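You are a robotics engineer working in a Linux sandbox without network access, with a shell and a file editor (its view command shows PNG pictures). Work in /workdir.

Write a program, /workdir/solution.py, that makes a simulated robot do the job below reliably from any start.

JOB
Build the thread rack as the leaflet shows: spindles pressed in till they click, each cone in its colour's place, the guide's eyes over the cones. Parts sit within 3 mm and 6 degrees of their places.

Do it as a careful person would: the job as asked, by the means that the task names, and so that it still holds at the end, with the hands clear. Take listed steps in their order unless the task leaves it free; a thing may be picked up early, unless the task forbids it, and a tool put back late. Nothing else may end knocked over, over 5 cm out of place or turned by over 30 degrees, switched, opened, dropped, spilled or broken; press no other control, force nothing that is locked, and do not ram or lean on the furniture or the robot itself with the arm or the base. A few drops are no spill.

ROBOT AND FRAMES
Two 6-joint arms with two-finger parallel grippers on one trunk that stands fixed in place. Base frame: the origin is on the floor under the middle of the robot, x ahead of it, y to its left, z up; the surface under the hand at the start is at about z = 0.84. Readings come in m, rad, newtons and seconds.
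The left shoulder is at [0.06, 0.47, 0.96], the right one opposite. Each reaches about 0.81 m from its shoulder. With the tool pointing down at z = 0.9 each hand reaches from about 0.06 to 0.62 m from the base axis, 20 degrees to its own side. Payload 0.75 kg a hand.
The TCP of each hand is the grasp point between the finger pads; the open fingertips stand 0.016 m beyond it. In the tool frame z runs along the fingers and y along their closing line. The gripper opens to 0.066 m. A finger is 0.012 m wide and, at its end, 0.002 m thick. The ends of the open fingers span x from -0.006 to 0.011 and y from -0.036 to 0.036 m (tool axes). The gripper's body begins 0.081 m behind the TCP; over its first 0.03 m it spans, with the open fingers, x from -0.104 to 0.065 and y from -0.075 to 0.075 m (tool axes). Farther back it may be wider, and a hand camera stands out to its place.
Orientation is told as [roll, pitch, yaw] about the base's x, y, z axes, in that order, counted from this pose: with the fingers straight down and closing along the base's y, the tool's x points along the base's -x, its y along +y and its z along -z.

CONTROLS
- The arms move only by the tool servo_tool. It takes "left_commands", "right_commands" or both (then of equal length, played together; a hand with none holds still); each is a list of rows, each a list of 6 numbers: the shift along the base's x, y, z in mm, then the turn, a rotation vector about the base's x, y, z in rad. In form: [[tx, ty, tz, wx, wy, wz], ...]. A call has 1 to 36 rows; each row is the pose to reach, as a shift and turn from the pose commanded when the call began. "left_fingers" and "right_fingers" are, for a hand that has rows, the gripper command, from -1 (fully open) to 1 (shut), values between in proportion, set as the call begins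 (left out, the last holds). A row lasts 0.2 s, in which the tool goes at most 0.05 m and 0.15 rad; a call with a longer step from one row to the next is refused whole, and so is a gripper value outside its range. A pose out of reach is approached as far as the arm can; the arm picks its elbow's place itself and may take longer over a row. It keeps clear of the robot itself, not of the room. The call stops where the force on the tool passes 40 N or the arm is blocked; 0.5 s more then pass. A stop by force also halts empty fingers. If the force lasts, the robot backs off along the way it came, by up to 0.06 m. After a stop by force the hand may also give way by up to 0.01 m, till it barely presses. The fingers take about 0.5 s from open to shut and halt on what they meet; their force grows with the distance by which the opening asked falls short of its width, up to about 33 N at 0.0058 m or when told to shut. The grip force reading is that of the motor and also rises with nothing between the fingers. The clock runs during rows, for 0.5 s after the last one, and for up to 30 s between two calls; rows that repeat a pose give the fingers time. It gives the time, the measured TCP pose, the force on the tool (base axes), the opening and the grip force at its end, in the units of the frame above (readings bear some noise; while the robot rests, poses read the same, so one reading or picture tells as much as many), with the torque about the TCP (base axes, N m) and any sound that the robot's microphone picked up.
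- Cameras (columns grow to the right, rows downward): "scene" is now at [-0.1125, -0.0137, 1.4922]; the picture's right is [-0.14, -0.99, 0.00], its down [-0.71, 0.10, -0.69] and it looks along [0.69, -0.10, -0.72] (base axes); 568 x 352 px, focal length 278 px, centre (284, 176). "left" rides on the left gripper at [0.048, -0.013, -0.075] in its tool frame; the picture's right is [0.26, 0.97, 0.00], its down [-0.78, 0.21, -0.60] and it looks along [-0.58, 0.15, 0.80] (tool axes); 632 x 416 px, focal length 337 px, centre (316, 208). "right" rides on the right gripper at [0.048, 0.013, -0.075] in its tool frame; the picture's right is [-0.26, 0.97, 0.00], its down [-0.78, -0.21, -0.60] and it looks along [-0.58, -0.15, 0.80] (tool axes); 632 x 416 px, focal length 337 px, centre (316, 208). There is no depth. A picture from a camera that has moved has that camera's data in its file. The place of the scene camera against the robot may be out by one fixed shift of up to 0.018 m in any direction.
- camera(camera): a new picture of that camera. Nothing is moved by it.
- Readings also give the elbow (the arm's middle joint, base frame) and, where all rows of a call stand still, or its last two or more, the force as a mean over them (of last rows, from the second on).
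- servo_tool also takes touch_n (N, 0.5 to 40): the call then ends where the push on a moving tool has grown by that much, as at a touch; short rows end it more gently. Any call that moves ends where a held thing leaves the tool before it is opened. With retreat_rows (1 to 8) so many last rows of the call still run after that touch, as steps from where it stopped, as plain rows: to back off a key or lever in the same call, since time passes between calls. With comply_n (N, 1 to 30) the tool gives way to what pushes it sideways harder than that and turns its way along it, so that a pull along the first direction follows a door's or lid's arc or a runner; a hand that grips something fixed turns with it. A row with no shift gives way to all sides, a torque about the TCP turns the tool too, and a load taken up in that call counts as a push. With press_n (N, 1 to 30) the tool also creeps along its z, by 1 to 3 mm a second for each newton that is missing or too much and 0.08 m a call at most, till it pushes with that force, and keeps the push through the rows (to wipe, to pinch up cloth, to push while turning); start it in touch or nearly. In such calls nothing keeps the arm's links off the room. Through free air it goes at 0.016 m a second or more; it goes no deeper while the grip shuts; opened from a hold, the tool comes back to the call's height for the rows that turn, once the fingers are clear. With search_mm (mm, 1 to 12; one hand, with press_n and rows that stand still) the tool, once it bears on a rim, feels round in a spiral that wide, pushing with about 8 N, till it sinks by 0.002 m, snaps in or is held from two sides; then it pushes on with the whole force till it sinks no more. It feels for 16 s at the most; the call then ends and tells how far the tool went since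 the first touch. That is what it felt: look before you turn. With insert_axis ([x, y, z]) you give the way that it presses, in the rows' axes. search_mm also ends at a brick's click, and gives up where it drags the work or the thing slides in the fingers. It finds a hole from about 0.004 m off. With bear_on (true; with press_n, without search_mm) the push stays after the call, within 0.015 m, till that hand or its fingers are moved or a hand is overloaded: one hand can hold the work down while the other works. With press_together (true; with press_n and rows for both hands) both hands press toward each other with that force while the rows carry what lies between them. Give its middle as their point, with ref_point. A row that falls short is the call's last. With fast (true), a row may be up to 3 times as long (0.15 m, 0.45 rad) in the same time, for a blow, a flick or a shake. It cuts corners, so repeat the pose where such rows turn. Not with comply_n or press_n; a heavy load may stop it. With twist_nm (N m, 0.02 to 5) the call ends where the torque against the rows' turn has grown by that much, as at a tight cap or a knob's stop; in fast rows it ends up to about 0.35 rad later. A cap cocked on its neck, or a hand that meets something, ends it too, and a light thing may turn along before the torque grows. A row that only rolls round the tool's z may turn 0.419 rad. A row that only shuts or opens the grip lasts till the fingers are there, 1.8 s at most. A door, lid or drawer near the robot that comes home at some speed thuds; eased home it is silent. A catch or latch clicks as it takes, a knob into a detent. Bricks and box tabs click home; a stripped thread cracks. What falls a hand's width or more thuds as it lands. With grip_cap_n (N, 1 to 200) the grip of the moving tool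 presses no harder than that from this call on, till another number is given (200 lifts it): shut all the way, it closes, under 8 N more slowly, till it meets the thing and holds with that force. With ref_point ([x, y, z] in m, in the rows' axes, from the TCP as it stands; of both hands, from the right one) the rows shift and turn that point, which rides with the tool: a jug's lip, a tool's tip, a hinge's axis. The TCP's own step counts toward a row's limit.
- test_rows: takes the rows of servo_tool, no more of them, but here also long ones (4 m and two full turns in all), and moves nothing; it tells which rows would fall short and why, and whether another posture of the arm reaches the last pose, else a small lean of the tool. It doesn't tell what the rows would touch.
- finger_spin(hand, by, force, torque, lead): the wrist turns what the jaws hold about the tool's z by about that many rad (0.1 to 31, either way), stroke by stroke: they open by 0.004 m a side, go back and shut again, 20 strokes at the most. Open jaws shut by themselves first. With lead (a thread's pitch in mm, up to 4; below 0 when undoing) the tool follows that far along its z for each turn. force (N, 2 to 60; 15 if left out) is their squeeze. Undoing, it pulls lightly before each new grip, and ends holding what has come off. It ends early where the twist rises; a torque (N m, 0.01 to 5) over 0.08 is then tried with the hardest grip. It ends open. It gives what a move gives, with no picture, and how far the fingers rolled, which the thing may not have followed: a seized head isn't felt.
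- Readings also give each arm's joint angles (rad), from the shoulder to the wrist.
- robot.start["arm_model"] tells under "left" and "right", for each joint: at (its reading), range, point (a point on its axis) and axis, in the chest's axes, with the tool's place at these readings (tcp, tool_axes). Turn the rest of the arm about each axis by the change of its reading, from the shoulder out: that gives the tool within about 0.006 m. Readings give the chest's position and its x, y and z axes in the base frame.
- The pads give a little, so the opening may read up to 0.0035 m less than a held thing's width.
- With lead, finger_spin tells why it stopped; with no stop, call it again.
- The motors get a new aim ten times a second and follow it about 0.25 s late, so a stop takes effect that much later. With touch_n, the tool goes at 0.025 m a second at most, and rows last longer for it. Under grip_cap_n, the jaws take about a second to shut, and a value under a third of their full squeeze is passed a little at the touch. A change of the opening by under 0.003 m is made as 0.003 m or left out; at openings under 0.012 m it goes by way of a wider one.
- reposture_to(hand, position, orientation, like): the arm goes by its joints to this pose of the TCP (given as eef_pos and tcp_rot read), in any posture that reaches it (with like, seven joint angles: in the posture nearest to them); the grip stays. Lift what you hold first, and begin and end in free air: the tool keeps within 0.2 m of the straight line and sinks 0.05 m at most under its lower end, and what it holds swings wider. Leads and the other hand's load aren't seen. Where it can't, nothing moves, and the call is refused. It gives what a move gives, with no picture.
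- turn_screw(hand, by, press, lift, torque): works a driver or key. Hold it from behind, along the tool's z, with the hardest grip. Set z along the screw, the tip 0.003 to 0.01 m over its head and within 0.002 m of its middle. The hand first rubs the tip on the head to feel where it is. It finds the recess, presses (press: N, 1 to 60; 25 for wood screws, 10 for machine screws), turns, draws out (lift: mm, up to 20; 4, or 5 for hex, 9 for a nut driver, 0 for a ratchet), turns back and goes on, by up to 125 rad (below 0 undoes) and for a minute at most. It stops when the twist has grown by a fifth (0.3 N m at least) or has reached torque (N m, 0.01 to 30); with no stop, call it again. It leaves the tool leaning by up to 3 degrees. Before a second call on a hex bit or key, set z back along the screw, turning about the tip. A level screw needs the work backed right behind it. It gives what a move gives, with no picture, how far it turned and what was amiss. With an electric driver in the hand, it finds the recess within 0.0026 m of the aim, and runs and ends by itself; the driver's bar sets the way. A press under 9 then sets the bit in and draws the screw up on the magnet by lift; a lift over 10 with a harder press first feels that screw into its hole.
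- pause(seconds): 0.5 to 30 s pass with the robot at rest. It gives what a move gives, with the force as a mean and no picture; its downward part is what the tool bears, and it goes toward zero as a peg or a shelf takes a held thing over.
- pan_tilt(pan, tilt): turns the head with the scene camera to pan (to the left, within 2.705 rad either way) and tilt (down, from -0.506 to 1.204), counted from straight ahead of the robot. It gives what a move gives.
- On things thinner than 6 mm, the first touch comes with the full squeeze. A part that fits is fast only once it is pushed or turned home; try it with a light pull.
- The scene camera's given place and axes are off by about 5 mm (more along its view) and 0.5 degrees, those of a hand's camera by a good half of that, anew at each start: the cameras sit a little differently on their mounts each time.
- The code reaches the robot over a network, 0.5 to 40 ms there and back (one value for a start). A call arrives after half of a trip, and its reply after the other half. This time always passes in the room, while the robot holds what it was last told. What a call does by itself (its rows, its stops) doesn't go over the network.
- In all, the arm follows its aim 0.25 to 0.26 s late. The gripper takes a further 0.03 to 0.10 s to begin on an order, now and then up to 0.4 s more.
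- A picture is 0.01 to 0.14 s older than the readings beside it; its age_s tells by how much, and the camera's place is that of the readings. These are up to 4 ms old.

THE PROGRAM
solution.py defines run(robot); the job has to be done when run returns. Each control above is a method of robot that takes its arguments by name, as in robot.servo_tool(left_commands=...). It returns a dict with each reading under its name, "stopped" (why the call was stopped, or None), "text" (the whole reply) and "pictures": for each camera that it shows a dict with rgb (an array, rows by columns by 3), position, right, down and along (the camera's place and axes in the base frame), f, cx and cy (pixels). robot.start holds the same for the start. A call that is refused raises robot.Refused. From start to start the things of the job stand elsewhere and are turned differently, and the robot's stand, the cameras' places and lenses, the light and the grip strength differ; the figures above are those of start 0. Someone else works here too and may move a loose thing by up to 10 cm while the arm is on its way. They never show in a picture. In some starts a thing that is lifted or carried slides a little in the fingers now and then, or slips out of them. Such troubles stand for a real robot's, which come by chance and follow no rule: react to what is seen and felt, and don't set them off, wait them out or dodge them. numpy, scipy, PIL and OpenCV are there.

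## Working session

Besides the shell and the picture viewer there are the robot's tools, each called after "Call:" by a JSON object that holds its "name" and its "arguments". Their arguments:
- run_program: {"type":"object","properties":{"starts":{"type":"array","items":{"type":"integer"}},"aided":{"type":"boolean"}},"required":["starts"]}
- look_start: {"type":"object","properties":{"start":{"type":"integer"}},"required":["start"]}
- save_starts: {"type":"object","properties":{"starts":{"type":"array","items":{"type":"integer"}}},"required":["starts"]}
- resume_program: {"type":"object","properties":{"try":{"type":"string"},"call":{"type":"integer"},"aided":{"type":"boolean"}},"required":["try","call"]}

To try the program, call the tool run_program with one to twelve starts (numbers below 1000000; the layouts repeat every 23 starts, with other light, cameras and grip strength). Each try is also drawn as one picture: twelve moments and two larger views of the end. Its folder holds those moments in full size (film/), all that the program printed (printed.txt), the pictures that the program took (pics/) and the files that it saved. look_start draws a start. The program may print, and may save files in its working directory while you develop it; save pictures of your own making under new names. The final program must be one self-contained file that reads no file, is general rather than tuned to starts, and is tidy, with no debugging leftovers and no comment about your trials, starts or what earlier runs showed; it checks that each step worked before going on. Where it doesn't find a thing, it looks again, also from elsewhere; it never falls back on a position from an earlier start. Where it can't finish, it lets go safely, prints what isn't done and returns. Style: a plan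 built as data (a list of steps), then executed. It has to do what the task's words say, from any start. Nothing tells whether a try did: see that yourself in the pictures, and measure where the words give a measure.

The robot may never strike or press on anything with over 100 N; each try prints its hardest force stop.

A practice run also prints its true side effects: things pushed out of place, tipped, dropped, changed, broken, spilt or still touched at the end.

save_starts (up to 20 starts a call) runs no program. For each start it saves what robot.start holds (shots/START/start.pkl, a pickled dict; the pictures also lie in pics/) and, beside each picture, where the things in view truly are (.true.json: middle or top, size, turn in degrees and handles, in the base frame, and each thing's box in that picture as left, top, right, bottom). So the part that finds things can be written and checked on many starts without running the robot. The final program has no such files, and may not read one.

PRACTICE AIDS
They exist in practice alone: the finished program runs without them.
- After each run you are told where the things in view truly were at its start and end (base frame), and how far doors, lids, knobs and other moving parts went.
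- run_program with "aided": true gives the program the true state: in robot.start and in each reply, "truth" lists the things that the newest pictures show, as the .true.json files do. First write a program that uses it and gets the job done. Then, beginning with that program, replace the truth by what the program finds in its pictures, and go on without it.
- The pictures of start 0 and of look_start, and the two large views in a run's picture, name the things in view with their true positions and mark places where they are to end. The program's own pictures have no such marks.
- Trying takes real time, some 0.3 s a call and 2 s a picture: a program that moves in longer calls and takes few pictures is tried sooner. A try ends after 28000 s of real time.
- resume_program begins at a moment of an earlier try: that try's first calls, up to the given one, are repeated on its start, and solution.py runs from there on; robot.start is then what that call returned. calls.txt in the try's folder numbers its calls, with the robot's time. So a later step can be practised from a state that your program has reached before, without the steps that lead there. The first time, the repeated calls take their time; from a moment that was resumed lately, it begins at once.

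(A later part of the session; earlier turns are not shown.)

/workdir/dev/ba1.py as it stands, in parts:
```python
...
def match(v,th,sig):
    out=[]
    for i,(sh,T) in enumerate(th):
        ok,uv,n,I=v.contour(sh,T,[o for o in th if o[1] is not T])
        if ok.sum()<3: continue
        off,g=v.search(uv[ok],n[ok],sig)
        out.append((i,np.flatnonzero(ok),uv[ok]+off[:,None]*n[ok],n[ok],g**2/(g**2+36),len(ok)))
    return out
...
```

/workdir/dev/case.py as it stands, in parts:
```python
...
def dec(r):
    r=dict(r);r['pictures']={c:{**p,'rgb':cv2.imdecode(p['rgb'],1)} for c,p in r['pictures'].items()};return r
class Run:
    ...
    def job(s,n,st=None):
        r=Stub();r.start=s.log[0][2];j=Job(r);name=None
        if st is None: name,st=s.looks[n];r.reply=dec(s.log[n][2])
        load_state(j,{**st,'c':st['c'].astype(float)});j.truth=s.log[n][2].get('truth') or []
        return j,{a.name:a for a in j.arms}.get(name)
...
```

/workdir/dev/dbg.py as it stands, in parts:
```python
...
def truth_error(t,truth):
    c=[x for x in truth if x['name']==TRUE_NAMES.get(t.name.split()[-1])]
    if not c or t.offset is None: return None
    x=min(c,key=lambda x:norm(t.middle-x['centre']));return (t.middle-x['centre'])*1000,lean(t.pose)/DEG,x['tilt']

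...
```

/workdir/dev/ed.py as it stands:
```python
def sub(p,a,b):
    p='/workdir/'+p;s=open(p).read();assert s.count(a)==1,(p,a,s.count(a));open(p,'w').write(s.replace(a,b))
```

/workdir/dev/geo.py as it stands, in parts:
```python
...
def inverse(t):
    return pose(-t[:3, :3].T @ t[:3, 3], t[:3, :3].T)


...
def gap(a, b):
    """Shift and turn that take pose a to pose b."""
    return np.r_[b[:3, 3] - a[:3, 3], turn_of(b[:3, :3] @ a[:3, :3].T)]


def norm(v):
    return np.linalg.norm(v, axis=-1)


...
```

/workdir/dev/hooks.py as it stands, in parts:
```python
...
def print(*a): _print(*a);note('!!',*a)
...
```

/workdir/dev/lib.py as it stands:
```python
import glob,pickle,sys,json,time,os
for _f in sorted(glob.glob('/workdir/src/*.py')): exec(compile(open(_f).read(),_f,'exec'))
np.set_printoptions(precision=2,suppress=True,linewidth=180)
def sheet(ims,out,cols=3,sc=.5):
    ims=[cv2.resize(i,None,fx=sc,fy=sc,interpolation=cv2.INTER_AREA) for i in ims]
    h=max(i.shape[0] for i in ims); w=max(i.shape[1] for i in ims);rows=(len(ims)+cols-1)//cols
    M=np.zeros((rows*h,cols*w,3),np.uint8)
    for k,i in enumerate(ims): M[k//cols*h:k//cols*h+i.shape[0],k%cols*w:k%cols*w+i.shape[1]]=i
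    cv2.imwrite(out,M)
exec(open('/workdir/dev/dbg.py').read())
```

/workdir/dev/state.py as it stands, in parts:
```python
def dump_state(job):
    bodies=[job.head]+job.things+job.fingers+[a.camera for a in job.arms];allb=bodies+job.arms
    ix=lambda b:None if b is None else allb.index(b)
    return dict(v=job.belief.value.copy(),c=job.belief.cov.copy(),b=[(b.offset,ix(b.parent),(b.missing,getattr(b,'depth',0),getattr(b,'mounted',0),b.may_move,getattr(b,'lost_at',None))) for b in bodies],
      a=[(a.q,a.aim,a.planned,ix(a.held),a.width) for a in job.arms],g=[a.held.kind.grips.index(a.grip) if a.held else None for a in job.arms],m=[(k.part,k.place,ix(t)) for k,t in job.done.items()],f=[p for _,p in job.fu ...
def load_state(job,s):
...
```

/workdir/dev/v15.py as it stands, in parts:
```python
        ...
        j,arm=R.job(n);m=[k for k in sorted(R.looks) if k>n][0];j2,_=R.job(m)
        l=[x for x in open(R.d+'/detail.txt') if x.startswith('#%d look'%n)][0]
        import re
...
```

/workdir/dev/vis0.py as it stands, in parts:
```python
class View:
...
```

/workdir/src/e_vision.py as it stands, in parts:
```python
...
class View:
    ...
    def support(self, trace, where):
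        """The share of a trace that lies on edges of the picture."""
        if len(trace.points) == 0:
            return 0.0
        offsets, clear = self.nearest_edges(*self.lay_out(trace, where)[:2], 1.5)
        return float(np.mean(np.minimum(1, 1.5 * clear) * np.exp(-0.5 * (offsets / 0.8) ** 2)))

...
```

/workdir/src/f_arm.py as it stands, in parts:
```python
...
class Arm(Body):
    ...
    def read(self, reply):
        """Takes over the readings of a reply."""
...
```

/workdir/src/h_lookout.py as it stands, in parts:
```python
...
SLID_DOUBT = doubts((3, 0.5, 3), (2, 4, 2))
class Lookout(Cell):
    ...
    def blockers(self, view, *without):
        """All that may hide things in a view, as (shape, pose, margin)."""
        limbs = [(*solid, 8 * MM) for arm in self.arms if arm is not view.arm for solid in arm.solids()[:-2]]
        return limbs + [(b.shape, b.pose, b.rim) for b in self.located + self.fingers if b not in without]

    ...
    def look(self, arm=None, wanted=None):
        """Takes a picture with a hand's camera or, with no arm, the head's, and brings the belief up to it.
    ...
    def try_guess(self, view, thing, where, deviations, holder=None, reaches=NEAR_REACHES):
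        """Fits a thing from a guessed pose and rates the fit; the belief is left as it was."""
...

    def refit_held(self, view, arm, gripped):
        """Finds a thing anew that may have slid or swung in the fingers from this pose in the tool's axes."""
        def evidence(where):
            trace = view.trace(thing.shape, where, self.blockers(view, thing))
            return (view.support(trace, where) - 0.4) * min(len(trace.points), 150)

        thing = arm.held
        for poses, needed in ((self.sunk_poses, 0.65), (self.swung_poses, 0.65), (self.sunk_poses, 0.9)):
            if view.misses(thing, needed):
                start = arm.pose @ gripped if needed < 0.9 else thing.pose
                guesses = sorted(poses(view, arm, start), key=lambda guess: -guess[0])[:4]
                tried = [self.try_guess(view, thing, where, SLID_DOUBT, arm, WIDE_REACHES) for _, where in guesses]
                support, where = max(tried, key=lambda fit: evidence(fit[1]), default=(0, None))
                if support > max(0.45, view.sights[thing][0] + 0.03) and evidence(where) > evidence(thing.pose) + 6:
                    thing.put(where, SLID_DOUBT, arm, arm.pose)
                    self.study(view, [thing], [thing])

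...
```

```bash
cd /workdir && grep -B2 "refit_held" runs/03[4-8]_*/detail.txt runs/040_*/detail.txt | grep -v "^--" | sed -E 's/ (boa|red|yel|blu|hol|fin|pad|bas)[0-9]+\/[0-9]+(\[[^]]*\])?//g; s/runs\///; s/\/detail.txt//' | cut -c1-170 | grep -v "      step" | grep -B1 refit_held | grep -v "^--" | paste - - | awk '{print}' | sed -E 's/\t[0-9]+_start[0-9]+: +> refit_held/ =>/' | cut -c1-200 | head -120
```

```text
034_start60-#39 look right 2.0s spi64/106[0 5 0] spi68/13[-1 6 0]  => 0mm/0deg [0 5 0] 00mm0.71
034_start60-#46 look right 42.7s spi52/108[1 6 0] gui51/262[0 5 0]  => 0mm/0deg [1 6 0] 00mm0.72
034_start60-#47 look left 42.5s spi52/64[1 6 3] gui80/191[0 5 0]  => 1mm/1deg [1 5 2] 01mm0.70
034_start60-#59 look right 33.9s spi56/100[0 6 -1] gui44/215[0 5 0]  => 2mm/1deg [0 6 0] 02mm0.66
034_start60-#65 look right 23.3s spi55/110[0 5 0] gui51/260[0 5 0]  => 1mm/1deg [0 5 0] 01mm0.68
034_start60-#66 look left 43.9s spi48/58[-1 6 -4] gui81/193[0 5 1]  => 8mm/0deg [-1 6 4] 08mm0.64
034_start60-#72 look left 8.7s spi59/79[2 4 8] gui81/196[0 5 0]  => 8mm/2deg [1 4 0] 08mm0.65
034_start60-#79 look left 57.4s spi47/90[1 5 3] gui82/194[0 5 0]  => 3mm/1deg [1 4 0] 03mm0.61
034_start60-#123 look left 19.1s spi43/104[0 4 0] gui54/41[1 4 0]  => 1mm/1deg [0 5 1] 01mm0.65
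034_start60-#150 look left 3.4s spi56/102[-1 5 1]  => 1mm/0deg [-1 5 1] 01mm0.64
034_start60-#276 look left 1.5s  => 1mm/0deg [-3 4 -1] 01mm0.68
034_start60-#282 look left 37.1s spi64/65[1 4 0] gui40/232[1 4 0]  => 1mm/1deg [1 5 1] 01mm0.80
034_start60-#637 look left 8.4s spi61/44[1 4 0] gui71/223[1 4 0]  => 1mm/3deg [1 6 0] 01mm0.92
034_start60-#652 look right 3.6s gui72/68[1 4 0]  => 4mm/3deg [2 4 0] 04mm0.82
034_start60-#798 look left 2.9s gui59/160[1 5 0] mas70/163[1 5 0]  => 1mm/2deg [1 5 1] 01mm0.68
034_start61-#39 look right 4.3s spi43/108[0 0 -1]  => 3mm/2deg [1 1 -1] 03mm0.60
034_start61-#45 look right 3.5s spi49/103[2 1 -1]  => 3mm/2deg [2 1 0] 03mm0.74
034_start61-#60 look right 2.6s spi52/102[2 2 2]  => 1mm/1deg [2 2 1] 01mm0.74
034_start61-#87 look right 1.9s spi30/108[-3 -1 -2]  => 11mm/8deg [1 2 0] 011mm0.74
034_start61-#137 look left 18.7s spi40/108[0 3 15] LOST: guide => 34mm/1deg [0  4 -18] 034mm0.49
034_start61-#141 look left 22.9s spi45/32[1 3 0] spi44/79[1  3 -18] LOST: guide => 17mm/1deg [0 3 -2] 017mm0.53
034_start61-#196 look left 38.2s spi72/84[1 3 0] spi83/89[1 3 0] spi77/106[0 3 0] gui64/280[1 3 0]  => 1mm/1deg [1 4 1] 01mm0.92
034_start61-#213 look right 78.9s gui38/105[1 3 0] LOST: guide => 0mm/0deg [2 3 0] 00mm0.76
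034_start61-#319 look left 6.5s spi67/38[1 3 0] spi41/19[0 3 0] gui64/262[1 2 1]  => 1mm/3deg [0 3 1] 01mm0.64
034_start61-#413 look right 3.0s spi78/105[2 3 0] spi79/28[1 3 0] gui65/253[1 2 0]  => 0mm/0deg [1 3 1] 00mm0.75
034_start61-#517 look left 19.6s spi73/32[1 4 0] spi58/39[1 4 0] spi62/44[0 4 0] gui83/233[0 3 0]  => 1mm/1deg [0 4 0] 01mm0.92
034_start61-#532 look right 1.3s gui61/70[0 2 0]  => 0mm/0deg [0 3 1] 00mm0.82
034_start61-#607 look right 1.2s  => 29mm/1deg [2 3 0] 029mm0.92
034_start61-#615 look left 5.3s spi60/17[1 3 0] gui69/282[0 2 0]  => 1mm/2deg [1 4 0] 01mm0.86
034_start61-#730 look left 7.8s gui68/190[1 3 0] mas79/187[0 4 0]  => 0mm/1deg [1 3 0] 00mm0.73
034_start64-#47 look left 45.7s spi75/70[2 3 1] gui62/203[2 2 0]  => 1mm/0deg [2 3 2] 01mm0.85
034_start64-#59 look right 56.7s spi60/94[3 3 0] gui47/195[2 2 0]  => 1mm/1deg [3 3 0] 01mm0.67
034_start64-#60 look left 113.6s spi64/90[3 4 1] gui62/203[2 2 0]  => 1mm/1deg [3 4 1] 01mm0.77
034_start64-#139 look right 17.6s spi68/75[3 2 0] spi83/97[2 2 0] spi65/103[2 3 0] gui73/219[2 2 0]  => 1mm/1deg [2 3 1] 01mm0.80
034_start64-#151 look left 3.6s spi72/36[2 2 0] spi59/102[2 2 1]  => 1mm/1deg [2 2 1] 01mm0.69
034_start64-#258 look right 48.6s spi77/92[2 2 0] spi74/55[2 3 0] gui74/286[2 2 0]  => 1mm/1deg [2 3 1] 01mm0.91
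034_start64-#308 look left 19.8s spi68/94[2 2 0] spi65/64[2 2 0] gui53/80[2 2 0]  => 1mm/2deg [2 2 0] 01mm0.84
034_start64-#488 look left 7.6s spi70/35[3 3 0] spi77/51[2 3 0] gui76/148[3 1 0]  => 1mm/1deg [2 3 0] 01mm0.94
034_start64-#504 look left 22.2s gui71/150[3 1 0]  => 1mm/1deg [2 3 0] 01mm0.90
034_start64-#585 look left 2.4s spi67/22[3 3 0] gui78/267[2 2 0]  => 1mm/1deg [3 4 1] 01mm0.91
034_start66-#43 look right 1.7s spi31/106[-2 5 0]  => 0mm/1deg [-2 5 0] 00mm0.72
034_start66-#128 look left 2.2s spi62/106[0 3 0]  => 0mm/0deg [-1 3 0] 00mm0.69
034_start66-#207 look right 6.8s spi63/24[-1 3 0] gui61/213[-1 3 0]  => 0mm/0deg [-1 3 -1] 00mm0.72
034_start66-#212 look left 18.1s spi76/74[-1 3 0] spi89/92[-1 3 0] spi82/106[-1 3 0] gui70/212[-1 3 0]  => 1mm/1deg [-1 2 1] 01mm0.85
034_start66-#266 look right 41.6s spi83/106[-1 3 0] spi85/102[-2 3 0] spi90/37[-2 3 0] gui70/240[-1 2 0]  => 1mm/1deg [-1 3 0] 01mm0.83
034_start66-#282 look left 23.0s spi79/107[-1 3 0] spi56/48[-1 3 0] gui48/129[-1 2 0]  => 1mm/0deg [-2 2 0] 01mm0.84
034_start66-#469 look left 67.1s spi72/19[-1 3 0] spi74/39[-1 3 0] spi72/66[-1 3 0] gui81/265[-1 2 0] mas90/137[-1 5 0]  => 1mm/1deg [-1 3 1] 01mm0.96
034_start66-#573 look left 11.0s gui81/166[-1 2 0] mas86/174[-1 3 0]  => 0mm/1deg [-1 3 1] 00mm0.88
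034_start66-#672 look left 7.1s gui74/214[-2 2 0] mas95/94[-1 3 0]  => 1mm/1deg [-1 3 1] 01mm0.89
034_start66-#703 look left 3.0s gui72/72[-2 2 0] mas56/106[-2 3 3]  => 7mm/3deg [-3 4 4] 07mm0.83
034_start66-#841 look left 7.7s gui72/159[-1 3 -1] mas90/184[-1 3 0]  => 1mm/0deg [-1 3 0] 01mm0.77
034_start66-#856 look right 1.6s gui70/105[-2 3 0] mas74/133[-1 3 0]  => 1mm/0deg [-1 3 -1] 01mm0.80
034_start69-#76 look right 4.2s spi62/84[3 0 1]  => 1mm/1deg [4 0 0] 01mm0.76
034_start69-#152 look right 6.6s spi73/110[4 1 0] spi70/113[4 2 1] gui79/30[4 1 0]  => 1mm/1deg [4 1 0] 01mm0.81
034_start69-#167 look right 10.2s spi75/107[4 1 0] spi70/67[3 1 0] gui83/31[4 1 0]  => 2mm/1deg [3 1 1] 02mm0.91
034_start69-#179 look left 5.3s spi89/48[4 1 0] spi55/96[5 0 -1]  => 2mm/1deg [4 0 1] 02mm0.73
034_start69-#369 look right 14.1s spi66/112[5 0 0] spi71/103[5 0 1] gui70/55[5 0 0] mas99/13[5 0 1]  => 1mm/1deg [5 1 0] 01mm0.90
034_start69-#596 look left 7.7s gui78/132[5 0 0]  => 1mm/1deg [5 1 1] 01mm0.90
034_start70-#97 look left 1.7s spi77/42[1 1 0] spi40/102[0 1 1]  => 1mm/1deg [0 1 0] 01mm0.62
034_start70-#125 look left 6.1s spi66/101[1 1 1]  => 0mm/0deg [1 1 1] 00mm0.73
034_start70-#255 look left 4.5s  => 1mm/3deg [0 1 0] 01mm0.78
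034_start70-#267 look right 9.2s spi82/57[0 1 0] spi77/19[0 2 0] spi88/80[0 2 0] gui69/131[0 1 1]  => 1mm/2deg [1 2 0] 01mm0.88
034_start70-#385 look right 6.8s gui74/32[0 1 0]  => 0mm/0deg [1 0 0] 00mm0.94
034_start70-#623 look left 4.3s spi75/59[0 2 0] gui55/14[0 2 0]  => 1mm/1deg [0 2 0] 01mm0.91
034_start70-#639 look left 6.4s gui77/12[0 2 0]  => 1mm/1deg [0 1 0] 01mm0.96
034_start70-#724 look right 1.6s gui50/220[-1 2 -1]  => 1mm/3deg [-1 2 0] 01mm0.63
034_start70-#725 look left 8.4s gui58/193[1 1 0] mas84/178[1 1 0]  => 2mm/3deg [0 1 1] 02mm0.70
034_start70-#738 look right 1.9s gui51/221[0 1 -1]  => 1mm/4deg [-1 1 -2] 01mm0.59
034_start71-#42 look right 3.5s spi58/105[-2 -1 1]  => 1mm/0deg [-2 -1 1] 01mm0.68
034_start71-#84 look right 1.8s spi85/51[-1 -1 0] spi51/103[-1 -1 -1]  => 1mm/1deg [-1 -1 0] 01mm0.68
034_start71-#129 look left 3.4s spi56/105[-1 -2 -1]  => 2mm/2deg [-1 -1 1] 02mm0.74
034_start71-#152 look left 8.3s spi36/103[-2 -1 4] gui44/73[-1 0 0]  => 7mm/4deg [-1 -4 2] 07mm0.68
034_start71-#315 look left 3.7s spi71/66[-1 -2 0] spi72/37[-1 -2 0] gui64/142[-1 0 0]  => 1mm/1deg [0 -1 0] 01mm0.82
034_start71-#446 look left 2.7s spi69/74[-1 -1 0] spi69/67[-1 -1 0] gui67/134[-1 0 0]  => 0mm/1deg [-2 -1 1] 00mm0.94
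034_start71-#538 look left 21.7s spi56/22[-1 -1 0] spi76/49[0 -1 0] gui72/217[0 -1 0]  => 1mm/1deg [-1 0 0] 01mm0.97
034_start71-#704 look right 3.0s gui72/162[-1 -1 0] mas85/80[-1 -2 1]  => 1mm/1deg [-1 -1 0] 01mm0.78
034_start73-#71 look right 3.6s spi80/32[-3 1 1] spi71/28[-3 1 0] spi77/30[-3 1 0] gui79/183[-3 1 0]  => 7mm/2deg [-2 1 -6] 07mm0.89
034_start73-#80 look left 3.1s spi34/77[-3 0 -5]  => 6mm/3deg [-3 1 1] 06mm0.61
034_start73-#110 look right 11.6s spi63/49[-3 0 -4] spi75/29[-3 1 0] gui81/187[-3 1 0]  => 6mm/3deg [-2 1 1] 06mm0.82
034_start73-#116 look left 3.5s spi28/83[-3 5 -1] gui32/17[-3 1 0]  => 9mm/4deg [-2 0 -5] 09mm0.49
034_start77-#43 look right 4.7s spi69/107[-9 2 0] spi84/24[-9 3 0]  => 1mm/0deg [-9 2 1] 01mm0.78
034_start77-#49 look right 6.1s spi70/109[-5 3 0]  => 0mm/0deg [-5 3 0] 00mm0.77
034_start77-#88 look left 1.7s spi65/104[-9 5 0] spi89/60[-8 5 0]  => 1mm/1deg [-9 5 1] 01mm0.74
034_start77-#320 look right 108.7s spi80/51[-5 6 0] spi82/33[-7 6 0] spi89/66[-8 6 0] gui59/138[-6 4 0] mas90/105[-7 5 0] LOST: pad guide => 1mm/1deg [-6 5 1] 01mm0.87
034_start77-#510 look left 36.5s spi67/90[-6 6 0] spi74/69[-7 6 0] gui84/189[-7 4 0] mas90/77[-7 5 0]  => 0mm/1deg [-5 6 0] 00mm0.87
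034_start77-#527 look right 20.6s spi3/18[-6 6 0] spi71/74[-7 6 0] gui57/102[-7 4 0] mas82/100[-8 5 0]  => 1mm/1deg [-5 6 0] 01mm0.86
034_start77-#562 look left 4.1s spi63/54[-7 6 0] gui81/180[-7 4 0] mas84/179[-8 5 0]  => 1mm/1deg [-7 6 0] 01mm0.95
034_start77-#578 look left 10.3s gui80/186[-7 4 0] mas86/177[-8 5 0]  => 0mm/1deg [-7 7 0] 00mm0.88
034_start77-#675 look left 11.4s gui75/216[-7 4 0] mas94/87[-8 5 0]  => 1mm/0deg [-5 6 0] 01mm0.84
034_start81-#59 look left 86.6s spi57/88[3 -3 1] gui81/255[3 -1 0]  => 1mm/1deg [3 -4 0] 01mm0.72
034_start81-#92 look right 3.4s spi84/24[2 -2 0] spi70/106[2 -2 1] gui47/18[3 -1 0]  => 0mm/0deg [2 -2 1] 00mm0.78
034_start81-#151 look right 2.1s spi65/24[3 -2 0] spi65/103[4 -2 1]  => 1mm/1deg [4 -2 1] 01mm0.78
034_start81-#186 look right 24.4s spi63/17[2 -2 0] gui54/33[3 -1 0]  => 1mm/1deg [3 -3 1] 01mm0.74
034_start81-#258 look right 80.7s spi81/31[2 -2 0] spi82/56[3 -2 0] spi65/58[3 -2 0] gui52/169[3 -1 0]  => 0mm/0deg [4 -3 0] 00mm0.81
034_start81-#259 look left 115.5s spi81/43[3 -2 0] spi85/99[3 -2 0] gui75/253[3 -1 0]  => 1mm/2deg [3 -3 1] 01mm0.93
034_start81-#336 look right 24.5s spi54/14[2 -2 0] spi77/30[3 -2 0] spi76/43[3 -2 0] gui89/210[3 -1 0]  => 0mm/2deg [3 -2 0] 00mm0.90
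034_start81-#593 look left 9.1s spi77/46[2 -2 0] gui91/279[3 -1 0]  => 0mm/1deg [2 -2 0] 00mm0.89
034_start81-#625 look left 11.1s spi74/59[2 -2 0] gui77/95[3 -1 0]  => 1mm/1deg [2 -2 0] 01mm0.96
034_start81-#677 look left 18.7s gui88/54[3 -1 0] mas72/69[2 -2 1]  => 2mm/1deg [3 -2 0] 02mm0.94
034_start81-#743 look right 3.6s gui56/182[2 -3 3] mas83/48[2 -3 0]  => 2mm/5deg [3 -3 -1] 02mm0.74
034_start91-#81 look right 7.2s spi63/94[1 0 0]  => 1mm/1deg [1 0 0] 01mm0.71
034_start91-#100 look right 3.2s spi74/22[0 0 0] spi62/98[0 0 2]  => 1mm/0deg [0 0 1] 01mm0.70
034_start91-#130 look left 9.6s spi73/93[1 0 0] spi69/108[1 -1 0]  => 1mm/0deg [1 -1 0] 01mm0.77
034_start91-#402 look left 46.8s spi58/30[1 -1 0] gui76/163[1 -1 0]  => 0mm/0deg [1 -1 0] 00mm0.94
034_start91-#450 look right 9.8s spi78/98[1 -1 0] spi63/24[1 -1 0] gui64/214[1 0 0]  => 0mm/1deg [1 -2 0] 00mm0.92
034_start91-#485 look left 14.9s spi75/98[1 -1 0] spi70/72[1 -1 0] gui67/136[1 -1 0]  => 1mm/1deg [1 0 1] 01mm0.93
034_start91-#538 look left 31.6s spi77/40[0 -1 0] spi79/52[1 -1 1] gui78/156[1 -1 0]  => 1mm/1deg [1 -2 0] 01mm0.97
034_start98-#46 look right 4.3s spi52/103[-1 -3 0]  => 3mm/2deg [0 -2 1] 03mm0.74
034_start98-#59 look right 2.2s spi63/100[0 -3 2]  => 1mm/0deg [0 -3 1] 01mm0.74
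034_start98-#90 look right 4.1s spi64/110[1 -3 -1]  => 1mm/1deg [1 -3 0] 01mm0.73
034_start98-#107 look right 2.4s spi72/23[1 -4 0] spi63/101[1 -4 2]  => 1mm/0deg [1 -4 1] 01mm0.70
034_start98-#279 look right 6.9s spi79/106[-1 -2 0] spi57/42[0 -2 0] gui73/193[0 -2 1]  => 0mm/1deg [0 -2 0] 00mm0.82
034_start98-#384 look right 35.6s spi86/17[-1 -1 0] spi71/33[-1 -1 0] gui55/132[-1 -1 0]  => 0mm/0deg [-1 -2 0] 00mm0.89
034_start98-#429 look right 22.8s spi70/97[-1 -1 0] spi66/34[-1 -1 0] gui53/191[-1 -1 0]  => 1mm/1deg [-1 -1 0] 01mm0.84
034_start98-#571 look left 7.3s spi79/18[-1 -1 0] spi64/62[-1 -1 0] gui80/189[-2 0 1]  => 1mm/1deg [-1 -2 0] 01mm0.89
034_start98-#639 look left 9.8s gui84/147[-2 -1 1]  => 0mm/0deg [-2 -1 0] 00mm0.88
034_start98-#671 look left 2.4s gui64/70[-2 1 1] mas47/77[0 -3 18]  => 15mm/5deg [0 0 4] 015mm0.95
035_start66-#71 look right 1.5s spi66/67[-1 3 2]  => 7mm/0deg [-1 3 9] 07mm0.85
035_start66-#77 look right 2.0s spi61/64[-1 2 8]  => 5mm/2deg [-1 2 3] 05mm0.81
035_start66-#89 look right 2.0s spi69/64[0 3 3]  => 9mm/0deg [0 3 12] 09mm0.83
```

```bash
cd /workdir && cat > /tmp/e1.py <<'EOF'
exec(open('/workdir/dev/ed.py').read())
sub('src/h_lookout.py','''    def refit_held(self, view, arm, gripped):
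        """Finds a thing anew that may have slid or swung in the fingers from this pose in the tool's axes."""
        def evidence(where):
            trace = view.trace(thing.shape, where, self.blockers(view, thing))
            return (view.support(trace, where) - 0.4) * min(len(trace.points), 150)
''','''    def refit_held(self, view, arm, gripped, earlier):
        """Finds a thing anew that may have slid or swung in the fingers from this pose in the tool's axes.
        The earlier views, taken with the hand at the same place, have their say in it."""
        def evidence(where):
            trace = view.trace(thing.shape, where, self.blockers(view, thing))
            borne_out = sum(self.try_guess(other, thing, where, SLID_DOUBT / 2, arm)[0] for other in earlier)
            return (view.support(trace, where) - 0.4) * min(len(trace.points), 150) + 100 * borne_out
''')
EOF
python3 /tmp/e1.py
cat > dev/refits.py <<'EOF'
exec(open('/workdir/dev/case.py').read())
import re
def err(j,t):
    e=truth_error(t,j.truth);b=truth_error(j.base,j.truth)
    return None if e is None else (e[0]-(b[0] if b else 0)).round().astype(int)
for d in sorted(glob.glob('/workdir/runs/03[4-8]_*')+glob.glob('/workdir/runs/040_*'))[int(sys.argv[1])::2]:
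    if not os.path.exists(d+'/looks.pkl'): continue
    last=None;cases=[]
    for l in open(d+'/detail.txt'):
        m=re.match(r'#(\d+) look',l)
        if m: last=int(m[1])
        m=re.match(r'  > refit_held (\d+)mm',l)
        if m and int(m[1])>=4: cases.append(last)
    if not cases: continue
    R=Run(d.split('/')[-1])
    for n in cases:
        j,eye=R.job(n)
        arm=[a for a in j.arms if a.held]
        if not arm or eye is arm[0]: continue
        arm=arm[0];t=arm.held
        m=max(k for k,(name,_) in R.looks.items() if k<n and name==arm.name)
        own=View(dec(R.log[m][2])['pictures'][arm.name],arm.camera,arm)
        g=inverse(arm.pose)@t.pose;v=j.look(eye);e0=err(j,t);s0=v.sights[t]
        st=dump_state(j);sights=dict(v.sights)
        j.refit_held(v,arm,g,[]);e1=err(j,t)
        load_state(j,st);v.sights=sights
        t0=time.time();j.refit_held(v,arm,g,[own]);e2=err(j,t)
        print(R.name,n,'own',m,t.name,'%.2f/%d'%s0,'before',e0,'old',e1,'new',e2,'%.1fs'%(time.time()-t0),flush=True)
EOF
export OMP_NUM_THREADS=1 OPENBLAS_NUM_THREADS=1; (python3 dev/refits.py 0 > /tmp/r0.txt 2>&1 &  python3 dev/refits.py 1 > /tmp/r1.txt 2>&1; wait); cat /tmp/r0.txt /tmp/r1.txt
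```

```text
034_start60 66 own 65 spindle 0.48/58 before [-1  0 -4] old [-1  0  4] new [-1  0 -4] 2.4s
034_start60 72 own 65 spindle 0.60/79 before [ 1 -1  8] old [ 1 -1  0] new [ 1 -1  0] 2.6s
036_start78 58 own 57 spindle 0.65/80 before [0 0 9] old [0 0 2] new [0 0 9] 1.3s
036_start78 137 own 136 spindle 0.57/56 before [  2  -1 -22] old [ 1  0 -2] new [  2  -1 -22] 4.0s
036_start93 755 own 754 mast 0.86/102 before [0 0 0] old [ 0  1 13] new [0 0 0] 1.3s
036_start93 761 own 760 mast 0.80/105 before [0 0 0] old [ 1  1 -7] new [0 0 0] 1.4s
036_start93 764 own 760 mast 0.72/104 before [ 1  1 -6] old [1 0 1] new [1 0 1] 1.0s
034_start73 71 own 66 spindle 0.81/32 before [-1  0  1] old [ 1  0 -6] new [-1  0  1] 1.1s
034_start73 110 own 109 spindle 0.64/49 before [ 0 -1 -4] old [1 0 1] new [ 0 -1 -4] 2.2s
036_start72 125 own 124 spindle 0.59/79 before [ 0 -1  5] old [ 0 -1 12] new [ 0 -1  4] 1.7s
036_start80 747 own 746 mast 0.75/102 before [0 1 2] old [ 0  1 17] new [0 1 2] 0.9s
036_start80 753 own 752 mast 0.73/105 before [0 0 2] old [ 0  0 -5] new [ 0 -1  1] 1.4s
036_start80 772 own 771 mast 0.77/102 before [0 0 1] old [ 0  0 14] new [0 0 1] 1.4s
036_start80 794 own 793 mast 0.76/100 before [0 0 1] old [ 0  0 17] new [0 0 1] 0.8s
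037_start71 140 own 134 spindle 0.67/106 before [0 0 6] old [0 0 0] new [0 0 0] 1.4s
040_start128 46 own 45 spindle 0.66/91 before [0 0 1] old [  0   0 -18] new [0 0 1] 1.1s
```

```bash
cd /workdir && cat > dev/refits2.py <<'EOF'
exec(open('/workdir/dev/case.py').read())
def err(j,t):
    e=truth_error(t,j.truth);b=truth_error(j.base,j.truth)
    return None if e is None else (e[0]-(b[0] if b else 0)).round().astype(int)
C=[('034_start60',66),('034_start60',72),('036_start78',58),('036_start78',137),('036_start93',755),('036_start93',761),('036_start93',764),('034_start73',71),('034_start73',110),('036_start72',125),('036_start80',747),('036_start80',753),('036_start80',772),('036_start80',794),('037_start71',140),('040_start128',46)]
for name,n in C[int(sys.argv[1])::2]:
    R=Run(name);j,eye=R.job(n);arm=[a for a in j.arms if a.held][0];t=arm.held
    m=max(k for k,(name,_) in R.looks.items() if k<n and name==arm.name)
    own=View(dec(R.log[m][2])['pictures'][arm.name],arm.camera,arm)
    g=inverse(arm.pose)@t.pose;v=j.look(eye);e0=err(j,t);p0=t.pose
    def ev(where):
        tr=v.trace(t.shape,where,j.blockers(v,t));s,w=j.try_guess(own,t,where,SLID_DOUBT/2,arm)
        return '%.2f/%d=%.0f own %.2f/%d moved %.0f'%(v.support(tr,where),len(tr.points),(v.support(tr,where)-.4)*min(150,len(tr.points)),s,len(own.trace(t.shape,w,j.blockers(own,t)).points),norm(gap(w,where)[:3])*1e3)
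    a=ev(p0);j.refit_held(v,arm,g,[])
    print(R.name,n,t.name,e0,a,'=>',err(j,t),ev(t.pose),flush=True)
EOF
export OMP_NUM_THREADS=1 OPENBLAS_NUM_THREADS=1; (python3 dev/refits2.py 0 > /tmp/r0.txt 2>&1 &  python3 dev/refits2.py 1 > /tmp/r1.txt 2>&1; wait); cat /tmp/r0.txt /tmp/r1.txt
```

```text
034_start60 66 spindle [-1  0 -4] 0.48/58=5 own 0.67/106 moved 0 => [-1  0  4] 0.64/50=12 own 0.54/96 moved 1
036_start78 58 spindle [0 0 9] 0.65/80=20 own 0.69/85 moved 1 => [0 0 2] 0.78/70=27 own 0.48/98 moved 1
036_start93 755 mast [0 0 0] 0.86/102=47 own 0.91/85 moved 1 => [ 0  1 13] 0.88/111=53 own 0.55/97 moved 2
036_start93 764 mast [ 1  1 -6] 0.72/104=33 own 0.63/77 moved 3 => [1 0 1] 0.84/98=43 own 0.89/86 moved 2
034_start73 110 spindle [ 0 -1 -4] 0.64/49=12 own 0.52/80 moved 0 => [1 0 1] 0.82/43=18 own 0.32/82 moved 1
036_start80 747 mast [0 1 2] 0.75/102=36 own 0.91/104 moved 0 => [ 0  1 17] 0.79/111=44 own 0.66/118 moved 1
036_start80 772 mast [0 0 1] 0.77/102=38 own 0.90/106 moved 1 => [ 0  0 14] 0.83/107=46 own 0.57/118 moved 1
037_start71 140 spindle [0 0 6] 0.67/106=28 own 0.57/97 moved 0 => [0 0 0] 0.80/96=38 own 0.68/107 moved 1
034_start60 72 spindle [ 1 -1  8] 0.60/79=15 own 0.39/101 moved 1 => [ 1 -1  0] 0.65/95=24 own 0.65/101 moved 1
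036_start78 137 spindle [  2  -1 -22] 0.57/56=9 own 0.58/93 moved 0 => [ 1  0 -2] 0.83/36=15 own 0.53/106 moved 1
036_start93 761 mast [0 0 0] 0.80/105=42 own 0.90/86 moved 0 => [ 1  1 -7] 0.83/111=48 own 0.62/74 moved 2
034_start73 71 spindle [-1  0  1] 0.81/32=13 own 0.61/79 moved 0 => [ 1  0 -6] 0.89/37=18 own 0.31/75 moved 1
036_start72 125 spindle [ 0 -1  5] 0.59/79=15 own 0.62/102 moved 0 => [ 0 -1 12] 0.77/85=31 own 0.55/104 moved 1
036_start80 753 mast [0 0 2] 0.73/105=35 own 0.91/108 moved 0 => [ 0  0 -5] 0.79/110=43 own 0.65/90 moved 1
036_start80 794 mast [0 0 1] 0.76/100=36 own 0.91/106 moved 0 => [ 0  0 17] 0.81/112=46 own 0.57/118 moved 2
040_start128 46 spindle [0 0 1] 0.66/91=23 own 0.75/108 moved 0 => [  0   0 -18] 0.65/98=24 own 0.49/99 moved 1
```

```bash
cd /workdir && grep -v "^      step" runs/036_start78/detail.txt | sed -E 's/ (boa|red|yel|blu|hol|gui|fin|pad)[0-9]+\/[0-9]+(\[[^]]*\])?//g' | sed -n 8,75p | cut -c1-190
```

```text
#21 look head 16.0s bas90/153[4 -3 0] spi92/22[5 -2 0] spi69/26[5 -2 0] spi92/14 mas83/12[6 -2 0] 
  > plan_legs #21 5.4s spindle R45/36(1.0)
#26 look right 1.7s spi78/96[6 -2 0] 
#28 look right 6.2s spi75/107[6 -2 0] 
  > grasp #34 52.9s True spindle w 8.7 F 33
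#38 look right 6.0s spi80/110[6 -2 1] 
  > plan_legs #38 0.1s spindle R45/36(0.6)
  > watch #40 6.5s left
#41 look right 2.5s bas88/271[5 -3 0] spi75/110[5 -3 1] 
#42 look left 5.3s bas97/429[5 -1 0] spi72/92[4 -1 1] 
#46 look left 4.7s bas97/412[5 -1 0] spi75/92[4 -1 1] 
#57 look right 2.2s bas78/248[4 -1 0] spi59/91[5 -2 5] 
  > refit_held 3mm/2deg [6 -2 8] 03mm0.80
#58 look left 22.3s bas96/400[4 -1 0] spi65/80[4 -2 8] 
  > refit_held 7mm/1deg [4 -2 1] 07mm0.78
  > enter #58 98.9s rel [-1.1  0.1  7.6] tilt [-0.6  4.9 -0. ] sd [0.6 1.4 1.4]
  > push #60 5.3s 8 [-0.4  0.  -0.5] F [1.1 1.7 4.3] 
  > push #61 4.9s 11 [-0.5 -0.1 -0.5] F [1.5 1.  7.3] 
   #62 servo_tool {} heard: snap
  > push #62 5.2s 14 [-1.  -0.4 -1.3] F [0.5 0.  7.5] snap
  > push #63 4.9s 4 [-1.  -0.2 -1.3] F [ 0.7 -0.4  0.1] snap
#66 look left 4.8s bas97/439[5 -1 0] spi84/83[5 -1 0] 
#67 look right 55.2s bas88/330[4 -1 0] spi85/82[4 -1 0] 
  > leave_in_seat #67 66.9s 
== call 67 t=152 spindle right [ 0.  -0.   0.1]
#68 look head 28.6s bas91/93[4 -1 0] spi73/27[4 -1 0] spi88/23[5 -1 0] mas83/54[4 -1 0] 
  > plan_legs #68 11.8s spindle R45/36(1.0)
#71 look right 2.8s bas96/55[5 -1 0] spi78/103[5 -1 0] 
#73 look right 3.5s bas99/26[4 -2 0] spi80/109[5 -1 0] 
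  > grasp #77 34.6s True spindle w 8.7 F 34
#81 look right 10.9s bas94/50[4 -2 0] spi75/108[5 -1 0] 
  > plan_legs #81 0.1s spindle R46/36(0.5)
  > watch #86 29.5s left
#87 look right 5.0s bas90/139[4 -2 0] spi86/51[4 -2 0] spi76/107[4 -2 1] 
#88 look left 9.5s bas96/141[4 -1 0] spi90/20[4 -1 1] spi72/36[4 -1 0] 
#93 look left 10.7s bas97/111[4 -1 0] spi91/12[4 -2 1] spi71/38[4 -1 0] 
#103 look right 1.4s bas85/132[4 -1 0] spi80/24[4 -1 0] spi74/101[4 -2 1] 
#104 look left 10.0s bas95/99[4 -1 0] spi72/38[4 -1 0] 
  > enter #104 115.7s rel [ 0.3 -0.   6.8] tilt [-0.5 -0.2  0. ] sd [0.9 0.3 0.8]
  > push #106 4.0s 8 [-0.1 -0.5  2.2] F [-1.5 -0.6  5.8] 
  > push #107 5.5s 11 [ 0.2 -0.1  2.1] F [2.7 6.3 9. ] 
  > push #108 5.4s 14 [-0.  -0.3  2.2] F [-0.9 -4.9  9. ] 
   #109 servo_tool {} heard: snap
  > push #109 5.4s 17 [-0.  -0.2  1.6] F [-0.9 -2.7 11.4] snap
  > push #110 4.9s 4 [-0.2 -0.   1.5] F [-0.6  0.4  1.2] snap
#113 look left 1.7s bas97/152[4 -1 0] spi79/42[4 -1 0] 
#114 look right 5.7s bas85/224[4 -1 0] spi80/103[4 -1 0] 
  > leave_in_seat #114 13.5s 
== call 114 t=253 spindle middle [ 0.  -0.1  0. ]
#115 look head 5.9s spi89/22[4 -1 0] mas89/81[4 -1 0] 
  > plan_legs #115 3.4s spindle L45/36(1.1)
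#117 look left 1.6s bas92/127[4 -1 0] spi79/72[4 -1 0] 
#119 look left 2.4s bas96/57[4 -1 0] spi81/91[4 -1 0] 
  > grasp #127 28.5s True spindle w 8.7 F 33
#131 look left 7.1s bas88/87[4 -1 0] spi29/107[0 0 -3] 
  > refit_held 22mm/6deg [5 -2 -22] 022mm0.51
  > plan_legs #131 0.1s spindle L44/36(0.6)
  > watch #135 14.4s right
#136 look left 7.1s bas81/299[4 -1 0] spi81/25[4 -1 0] spi67/81[4 -1 0] spi55/92[5 -2 -22] 
#137 look right 19.8s bas93/282[4 -1 0] spi79/72[4 -1 0] spi79/97[4 -1 0] spi56/56[5 -1 -22] 
  > refit_held 20mm/2deg [5 -1 -2] 020mm0.83
!! spindle, left: the spindle or its place has moved
  > recover #139 13.5s 
#140 look head 3.5s bas83/101[4 -1 0] spi93/24[4 -1 0] spi92/26[4 -1 0] mas89/34[4 0 0] 
  > plan_legs #140 0.1s spindle L42/36(0.5)
  > watch #145 5.7s right
#146 look left 3.7s bas95/56[4 -1 0] spi93/28[4 -1 0] spi54/109[4 -2 -1] 
  > refit_held 2mm/1deg [3 -1 1] 02mm0.71
```

```bash
cd /workdir && grep -v "^      step" runs/040_start128/detail.txt | sed -E 's/ (boa|red|yel|blu|hol|gui|fin|pad|mas)[0-9]+\/[0-9]+(\[[^]]*\])?//g' | sed -n 8,100p | cut -c1-170; cat runs/039_start128/printed.txt; cat runs/039_start123/printed.txt
```

```text
  > plan_legs #21 1.1s spindle R45/36(0.9)
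#26 look right 1.3s spi78/101[-2 3 0] 
#28 look right 1.5s spi66/108[-2 3 0] 
  > grasp #32 31.5s True spindle w 8.7 F 23
#36 look right 1.9s spi73/109[-2 2 1] spi81/15[-2 4 0] 
  > plan_legs #36 0.0s spindle R45/36(0.6)
  > watch #44 26.9s left
#45 look right 2.4s bas88/105[-1 4 0] spi68/108[0 4 1] 
  > refit_held 0mm/0deg [0 4 1] 00mm0.75
#46 look left 6.8s bas94/319[-1 4 0] spi65/91[0 4 1] 
  > refit_held 19mm/1deg [0  3 -18] 019mm0.65
!! spindle, right: the spindle or its place has moved
  > recover #48 6.9s 
#49 look head 1.4s bas88/117[-1 4 0] spi79/26[-1  4 -18] spi82/26[-2 4 0] 
  > plan_legs #49 0.0s spindle R47/36(0.5)
  > watch #56 15.6s left
#57 look right 1.3s bas74/79[-1 4 0] spi38/94[0  4 -18] 
  > refit_held 19mm/1deg [1 4 1] 019mm0.68
#58 look left 3.4s bas94/167[-1 4 0] spi81/31[0 4 0] 
!! spindle, right: the spindle or its place has moved
  > recover #60 3.9s 
#61 look head 1.5s bas89/106[-1 4 0] spi89/28[-2 4 0] spi83/27[-2 4 0] 
  > plan_legs #61 0.0s spindle R46/36(0.7)
  > watch #65 3.4s left
#66 look right 1.3s bas88/127[-1 4 0] spi74/109[1 4 0] 
#67 look left 3.7s bas97/293[-1 4 0] spi71/100[0 4 0] 
#71 look left 2.6s bas96/267[-1 4 0] spi73/99[0 3 1] 
#79 look right 5.8s bas91/100[-1 4 0] spi71/102[0 4 0] 
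#80 look left 26.2s bas95/227[-1 4 0] spi69/79[1 3 1] 
  > enter #80 83.1s rel [0.2 0.1 6.3] tilt [-0.4  0.3  0. ] sd [0.3 0.5 0.3]
  > push #82 4.1s 8 [-0.1  0.3  1.5] F [0.  0.3 4. ] 
  > push #83 4.1s 11 [-0.4  0.2  1.2] F [0.4 0.6 6.8] 
   #84 servo_tool {} heard: snap
  > push #84 3.7s 14 [-0.4 -0.3  0.4] F [ 0.3  0.1 10.3] snap
  > push #85 3.5s 4 [-0.4 -0.1  0.3] F [-1.1 -0.2  1.4] snap
#88 look left 2.7s bas97/237[-1 4 0] spi85/95[0 4 0] 
#89 look right 2.9s bas82/186[-1 4 0] spi79/112[0 4 0] 
  > leave_in_seat #89 10.7s 
== call 89 t=211 spindle right [-0.  -0.   0.2]
  > plan_legs #89 2.6s spindle R45/36(1.0)
#93 look right 13.6s bas96/23[0 4 0] spi82/109[-2 4 0] spi90/36[-2 5 0] 
#95 look right 1.6s bas91/21[0 5 0] spi78/109[-2 4 0] 
  > grasp #102 51.2s True spindle w 8.7 F 23
#106 look right 1.5s spi32/106[-2 1 0] spi88/32[-2 5 0] 
  > refit_held 7mm/4deg [-2 4 1] 07mm0.75
  > plan_legs #106 0.0s spindle R42/36(0.5)
  > watch #111 16.2s left
#112 look right 1.4s bas88/184[0 5 0] spi68/24[0 4 0] spi62/105[0 5 1] 
  > refit_held 0mm/0deg [0 5 1] 00mm0.69
#113 look left 6.3s bas93/126[-1 5 0] spi96/39[0 5 0] spi85/33[0 5 1] spi82/49[-2 5 0] 
#117 look left 1.4s bas93/112[-1 5 0] spi91/34[0 5 0] spi87/27[-1 5 1] spi83/57[-2 5 0] 
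#125 look right 1.3s bas88/202[-1 5 0] spi71/103[0 4 1] 
#126 look left 9.3s bas93/95[-1 5 0] spi93/30[0 5 0] spi84/76[-2 5 0] 
  > enter #126 82.9s rel [0.1 0.5 7.7] tilt [-0.2  0.5 -0. ] sd [0.6 0.2 0.8]
  > push #128 3.9s 8 [0.5 0.6 1.8] F [4.7 5.9 6.8] 
  > push #129 3.9s 11 [-0.  -0.1  2. ] F [-0.8 -1.3  6.1] 
   #130 servo_tool {} heard: snap
  > push #130 5.6s 14 [-0.  -0.2  1. ] F [-1.5 -3.4  7.4] snap
  > push #131 5.3s 4 [-0.1 -0.1  1. ] F [-3.7 -5.8 -2. ] snap
#134 look left 1.2s bas92/171[0 5 0] spi88/84[0 5 0] spi92/37[0 5 0] 
#135 look right 15.3s bas75/318[-1 5 0] spi70/108[0 5 0] LOST: guide
  > leave_in_seat #135 24.6s 
== call 135 t=304 spindle middle [ 0. -0.  0.]
  > plan_legs #135 0.5s spindle L40/36(1.3)
#139 look left 8.7s bas86/154[-1 5 0] spi83/106[-2 5 0] LOST: guide
#141 look left 5.8s bas90/66[-1 5 0] spi77/103[-2 5 0] LOST: guide
  > grasp #146 70.5s True spindle w 8.7 F 22
#150 look left 14.3s bas88/104[-1 5 0] spi54/103[-3 6 0] LOST: guide
  > refit_held 3mm/2deg [-2 5 1] 03mm0.75
  > plan_legs #150 0.0s spindle L39/36(0.7)
  > watch #156 13.0s right
#157 look left 1.7s bas89/84[-1 5 0] spi88/33[-1 5 0] spi72/102[-2 5 1] 
  > refit_held 0mm/0deg [-2 5 1] 00mm0.77
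#158 look right 7.6s bas92/300[0 5 0] spi68/66[0 5 0] spi71/65[-1 5 2] 
#163 look right 2.9s bas89/288[-1 5 0] spi98/12[0 5 0] spi68/70[0 5 0] spi76/94[-1 6 2] 
#172 look left 2.0s bas94/65[-1 5 0] spi63/97[-1 5 1] 
  > refit_held 2mm/0deg [-1 5 0] 02mm0.72
#173 look right 19.1s bas90/283[-1 5 0] spi99/14[0 5 0] spi72/70[0 5 0] spi69/70[-1 5 0] 
  > enter #173 131.9s rel [-0.1  1.2  2.2] tilt [ 1.5 -0.2 -0. ] sd [0.5 0.5 0.3]
  > push #175 3.8s 8 [-0.2  0.2  0.5] F [ 4.6 -4.2  5.5] 
  > push #176 3.6s 11 [-0.3  0.5  0.2] F [-2.7  2.5  5.8] 
   #177 servo_tool {} heard: snap
  > push #177 3.6s 14 [-0.2  0.8 -0.8] F [-0.1 -1.5  8.5] snap
  > push #178 3.4s 4 [-0.3  1.  -0.6] F [-7.2  7.8 -2.1] snap
#181 look right 1.8s bas90/301[-1 5 0] spi99/14[0 5 0] spi70/74[-1 5 0] spi81/101[-2 5 0] 
#182 look left 4.5s bas72/130[-1 5 0] spi78/108[-2 5 0] 
  > leave_in_seat #182 10.5s 
== call 182 t=424 spindle left [-0.  0.  0.]
!! calls 186 pics 43 t 445.1 real 863
spindle, right: the spindle or its place has moved
spindle, right: the spindle or its place has moved
spindle, right: the spindle or its place has moved
spindle, right: the spindle or its place has moved
spindle, right: the spindle or its place has moved
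spindle, right: the spindle or its place has moved
Giving up: the spindle or its place has moved
Not done: spindle (right), spindle (middle), spindle (left), pad (right), pad (middle), pad (left), holder (left), holder (middle), holder (right), red cone (left), yellow cone (middle), blue cone (right), mast (socket), guide (socket)
pad, left: the left arm was stopped: stopped in row 2 (left hand): the force on the tool passed its limit at 40 N (the readings are from after the stop); the commanded pose is now the measured one
The thread rack is built.
```

```bash
cd /workdir && cat src/i_kinds.py; grep -n "STAND\b\|MAST_BLOCK\b" src/c_kit.py
```

```text
# ---------------------------------------------------------------------------
# The kinds of things: how they look, rest and are gripped
# ---------------------------------------------------------------------------
TIP_MIDDLE = 4.5
LOWER_TIP, UPPER_TIP = (-0.5, 15.4), (9.5, 16.3)


@dataclasses.dataclass(frozen=True)
class Grip:
    """A way to grip a thing, in mm and degrees: the point `pinch` (x, z) of the tool goes to the thing's `spot`.
    A grip that `gives` serves to pass the thing to the other hand. The fingers `dip` lower, if the ground lets them."""
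    spot: tuple
    pinch: tuple
    tilts: range
    best_tilt: float
    width: float
    opening: float
    gives: bool = False
    azimuth: float = 0
    cost: float = 0
    dip: float = 0


@dataclasses.dataclass(frozen=True)
class Hold:
    """The tool's pose in a thing's own axes."""
    pose: np.ndarray
    grip: Grip
    cost: float


@dataclasses.dataclass(frozen=True, eq=False)
class Kind:
    """A kind of thing. It is sought in its `area` of the board by the `tint` of its `coloured` solids, in any of its
    `stances`, or else as a lying rod. It may be set down in its `rests`. Others may stand on a `floor`."""
    shape: Shape
    grips: tuple = ()
    symmetry: int = 36
    tint: Tint = None
    girth: float = 0.0
    stances: tuple = ()
    rests: tuple = ()
    coloured: slice = dataclasses.field(default_factory=lambda: slice(None))
    area: np.ndarray = dataclasses.field(default_factory=lambda: TABLE_AREA)
    floor: bool = False
    soft: bool = False

    @property
    def loose(self):
        return bool(self.stances or self.grips)

    @property
    def rod(self):
        return self.loose and not self.stances

    def anchor(self):
        return np.vstack([solid.corners for solid in self.shape.solids[self.coloured]]).mean(0)

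    def turns(self):
        """The turns about its own z that leave the thing as it is."""
        return np.array([pose(rotation=rot(Z, 2 * math.pi * i / self.symmetry)) for i in range(self.symmetry)])

    def holds(self):
        holds = []
        for grip in self.grips:
            for tilt, camera_below in itertools.product(grip.tilts, (False, True)):
                axes = grip_axes(grip.azimuth * DEG, tilt * DEG) @ rot(Z, math.pi * camera_below)
                pinch = [2 * TIP_MIDDLE - grip.pinch[0] if camera_below else grip.pinch[0], 0, grip.pinch[1]]
                holds.append(Hold(pose((grip.spot - axes @ pinch) * MM, axes), grip,
                                  grip.cost + abs(tilt - grip.best_tilt) / 40 + 2.5 * camera_below))
        return holds

    def end_for_end(self, where):
        return where @ pose(2 * self.shape.middle, rot(X, math.pi))

    def plausibility(self, view, where):
        if not self.tint:
            return 1.0
        return min(1, 1.6 * view.tinted(self, where)) * (1 if lean(where) < 45 * DEG else 0.85)


def turned(tilt, headings):
    return tuple(rot(Z, a * DEG) @ rot(Y, tilt * DEG) for a in headings)


UPRIGHT = turned(0, [0])
ALL_ROUND = range(0, 360, 15)
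BLACK = Tint((-0.06, 0.07, -0.4), (0.1, 0.1, 0.55))
GREY = Tint((-0.07, 0.06, 0.45), (0.07, 0.05, 0.35))
CREAM = Tint((-0.02, -0.04, 0.92), (0.1, 0.1, 0.25))
THREADS = {"red": Tint((0.93, 0.04, -0.2), (0.3, 0.2, 0.5)), "yellow": Tint((0.17, -0.85, 0.3), (0.2, 0.35, 0.6)),
           "blue": Tint((-0.34, 0.6, 0.0), (0.2, 0.2, 0.6))}

BASE_KIND = Kind(BASE, (), 1, CREAM, 0.11, turned(0, range(-48, 49, 6)), coloured=slice(1),
                 area=np.outer([-0.9, 0.9], BOARD_HALF), floor=True)
SPINDLE_KIND = Kind(SPINDLE, (Grip((0, 0, 36), (3.5, 5), range(25, 86, 5), 45, 10, 32),
                              Grip((0, 0, 54), (3.5, 5), range(25, 86, 5), 45, 10, 32, cost=0.8),
                              Grip((0, 0, 72), (3.5, 5), range(25, 86, 5), 45, 10, 32, cost=2),
                              Grip((3.5, 0, 38), UPPER_TIP, range(40, 86, 5), 60, 10, 28, cost=2),
                              Grip((0, 0, 75), (3.5, 7), range(45, 86, 10), 65, 10, 28, gives=True)),
                    girth=0.01, rests=turned(90, range(0, 360, 90)))
PAD_KIND = Kind(PAD, (Grip((0, 0, 5.5), (1.5, 12), range(0, 51, 5), 25, 55.8, 66, dip=1.5),), 36, GREY, 0.05,
                UPRIGHT, UPRIGHT, soft=True)
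HOLDER_KIND = Kind(HOLDER, (Grip((0, 0, 21), (3, 9), range(0, 91, 6), 30, 33, 56),), 36, BLACK, 0.034,
                   UPRIGHT + turned(97, ALL_ROUND), UPRIGHT)
CONE_KINDS = {colour: Kind(CONE, (Grip((0, 0, 62), (3.5, 6), range(30, 91, 5), 50, 45, 66),), 36, tint, 0.045,
                           UPRIGHT + turned(95.7, ALL_ROUND), UPRIGHT, slice(1, 2)) for colour, tint in THREADS.items()}
MAST_KIND = Kind(MAST, tuple(Grip((x, 0, z), pinch, range(45, 96, 5), 70, 12, 34, gives=z < 150, cost=cost)
                             for z in (185, 170, 105, 90)
                             for x, pinch, cost in ((0, (3.5, 4), 0), (4.5, UPPER_TIP, 1))),
                 4, girth=0.012, rests=turned(90, range(0, 360, 90)))
GUIDE_KIND = Kind(GUIDE, (Grip((2, 0, 13.5), LOWER_TIP, range(20, 56, 5), 45, 21.4, 40),
                          Grip((3, 0, 16.5), LOWER_TIP, range(60, 96, 5), 70, 21.4, 40),
                          Grip((0, 45, 2.5), LOWER_TIP, range(5, 46, 10), 25, 9, 30, gives=True, azimuth=-90),
                          Grip((0, -45, 2.5), LOWER_TIP, range(5, 46, 10), 25, 9, 30, gives=True, azimuth=90)),
                  1, BLACK, 0.018, turned(0, range(-90, 91, 6)), turned(0, (-30, 0, 30)), slice(2))
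39:STAND = round_shape([Frustum(0, 13.9, 19.5, 13.9)], [(0, 13.9), (19.5, 13.9)])
40:MAST_BLOCK = Shape([block(-20, 20, -20, 20, 0, 29.5)], block_edges(-20, 20, -20, 20, 0, 29.5))
```

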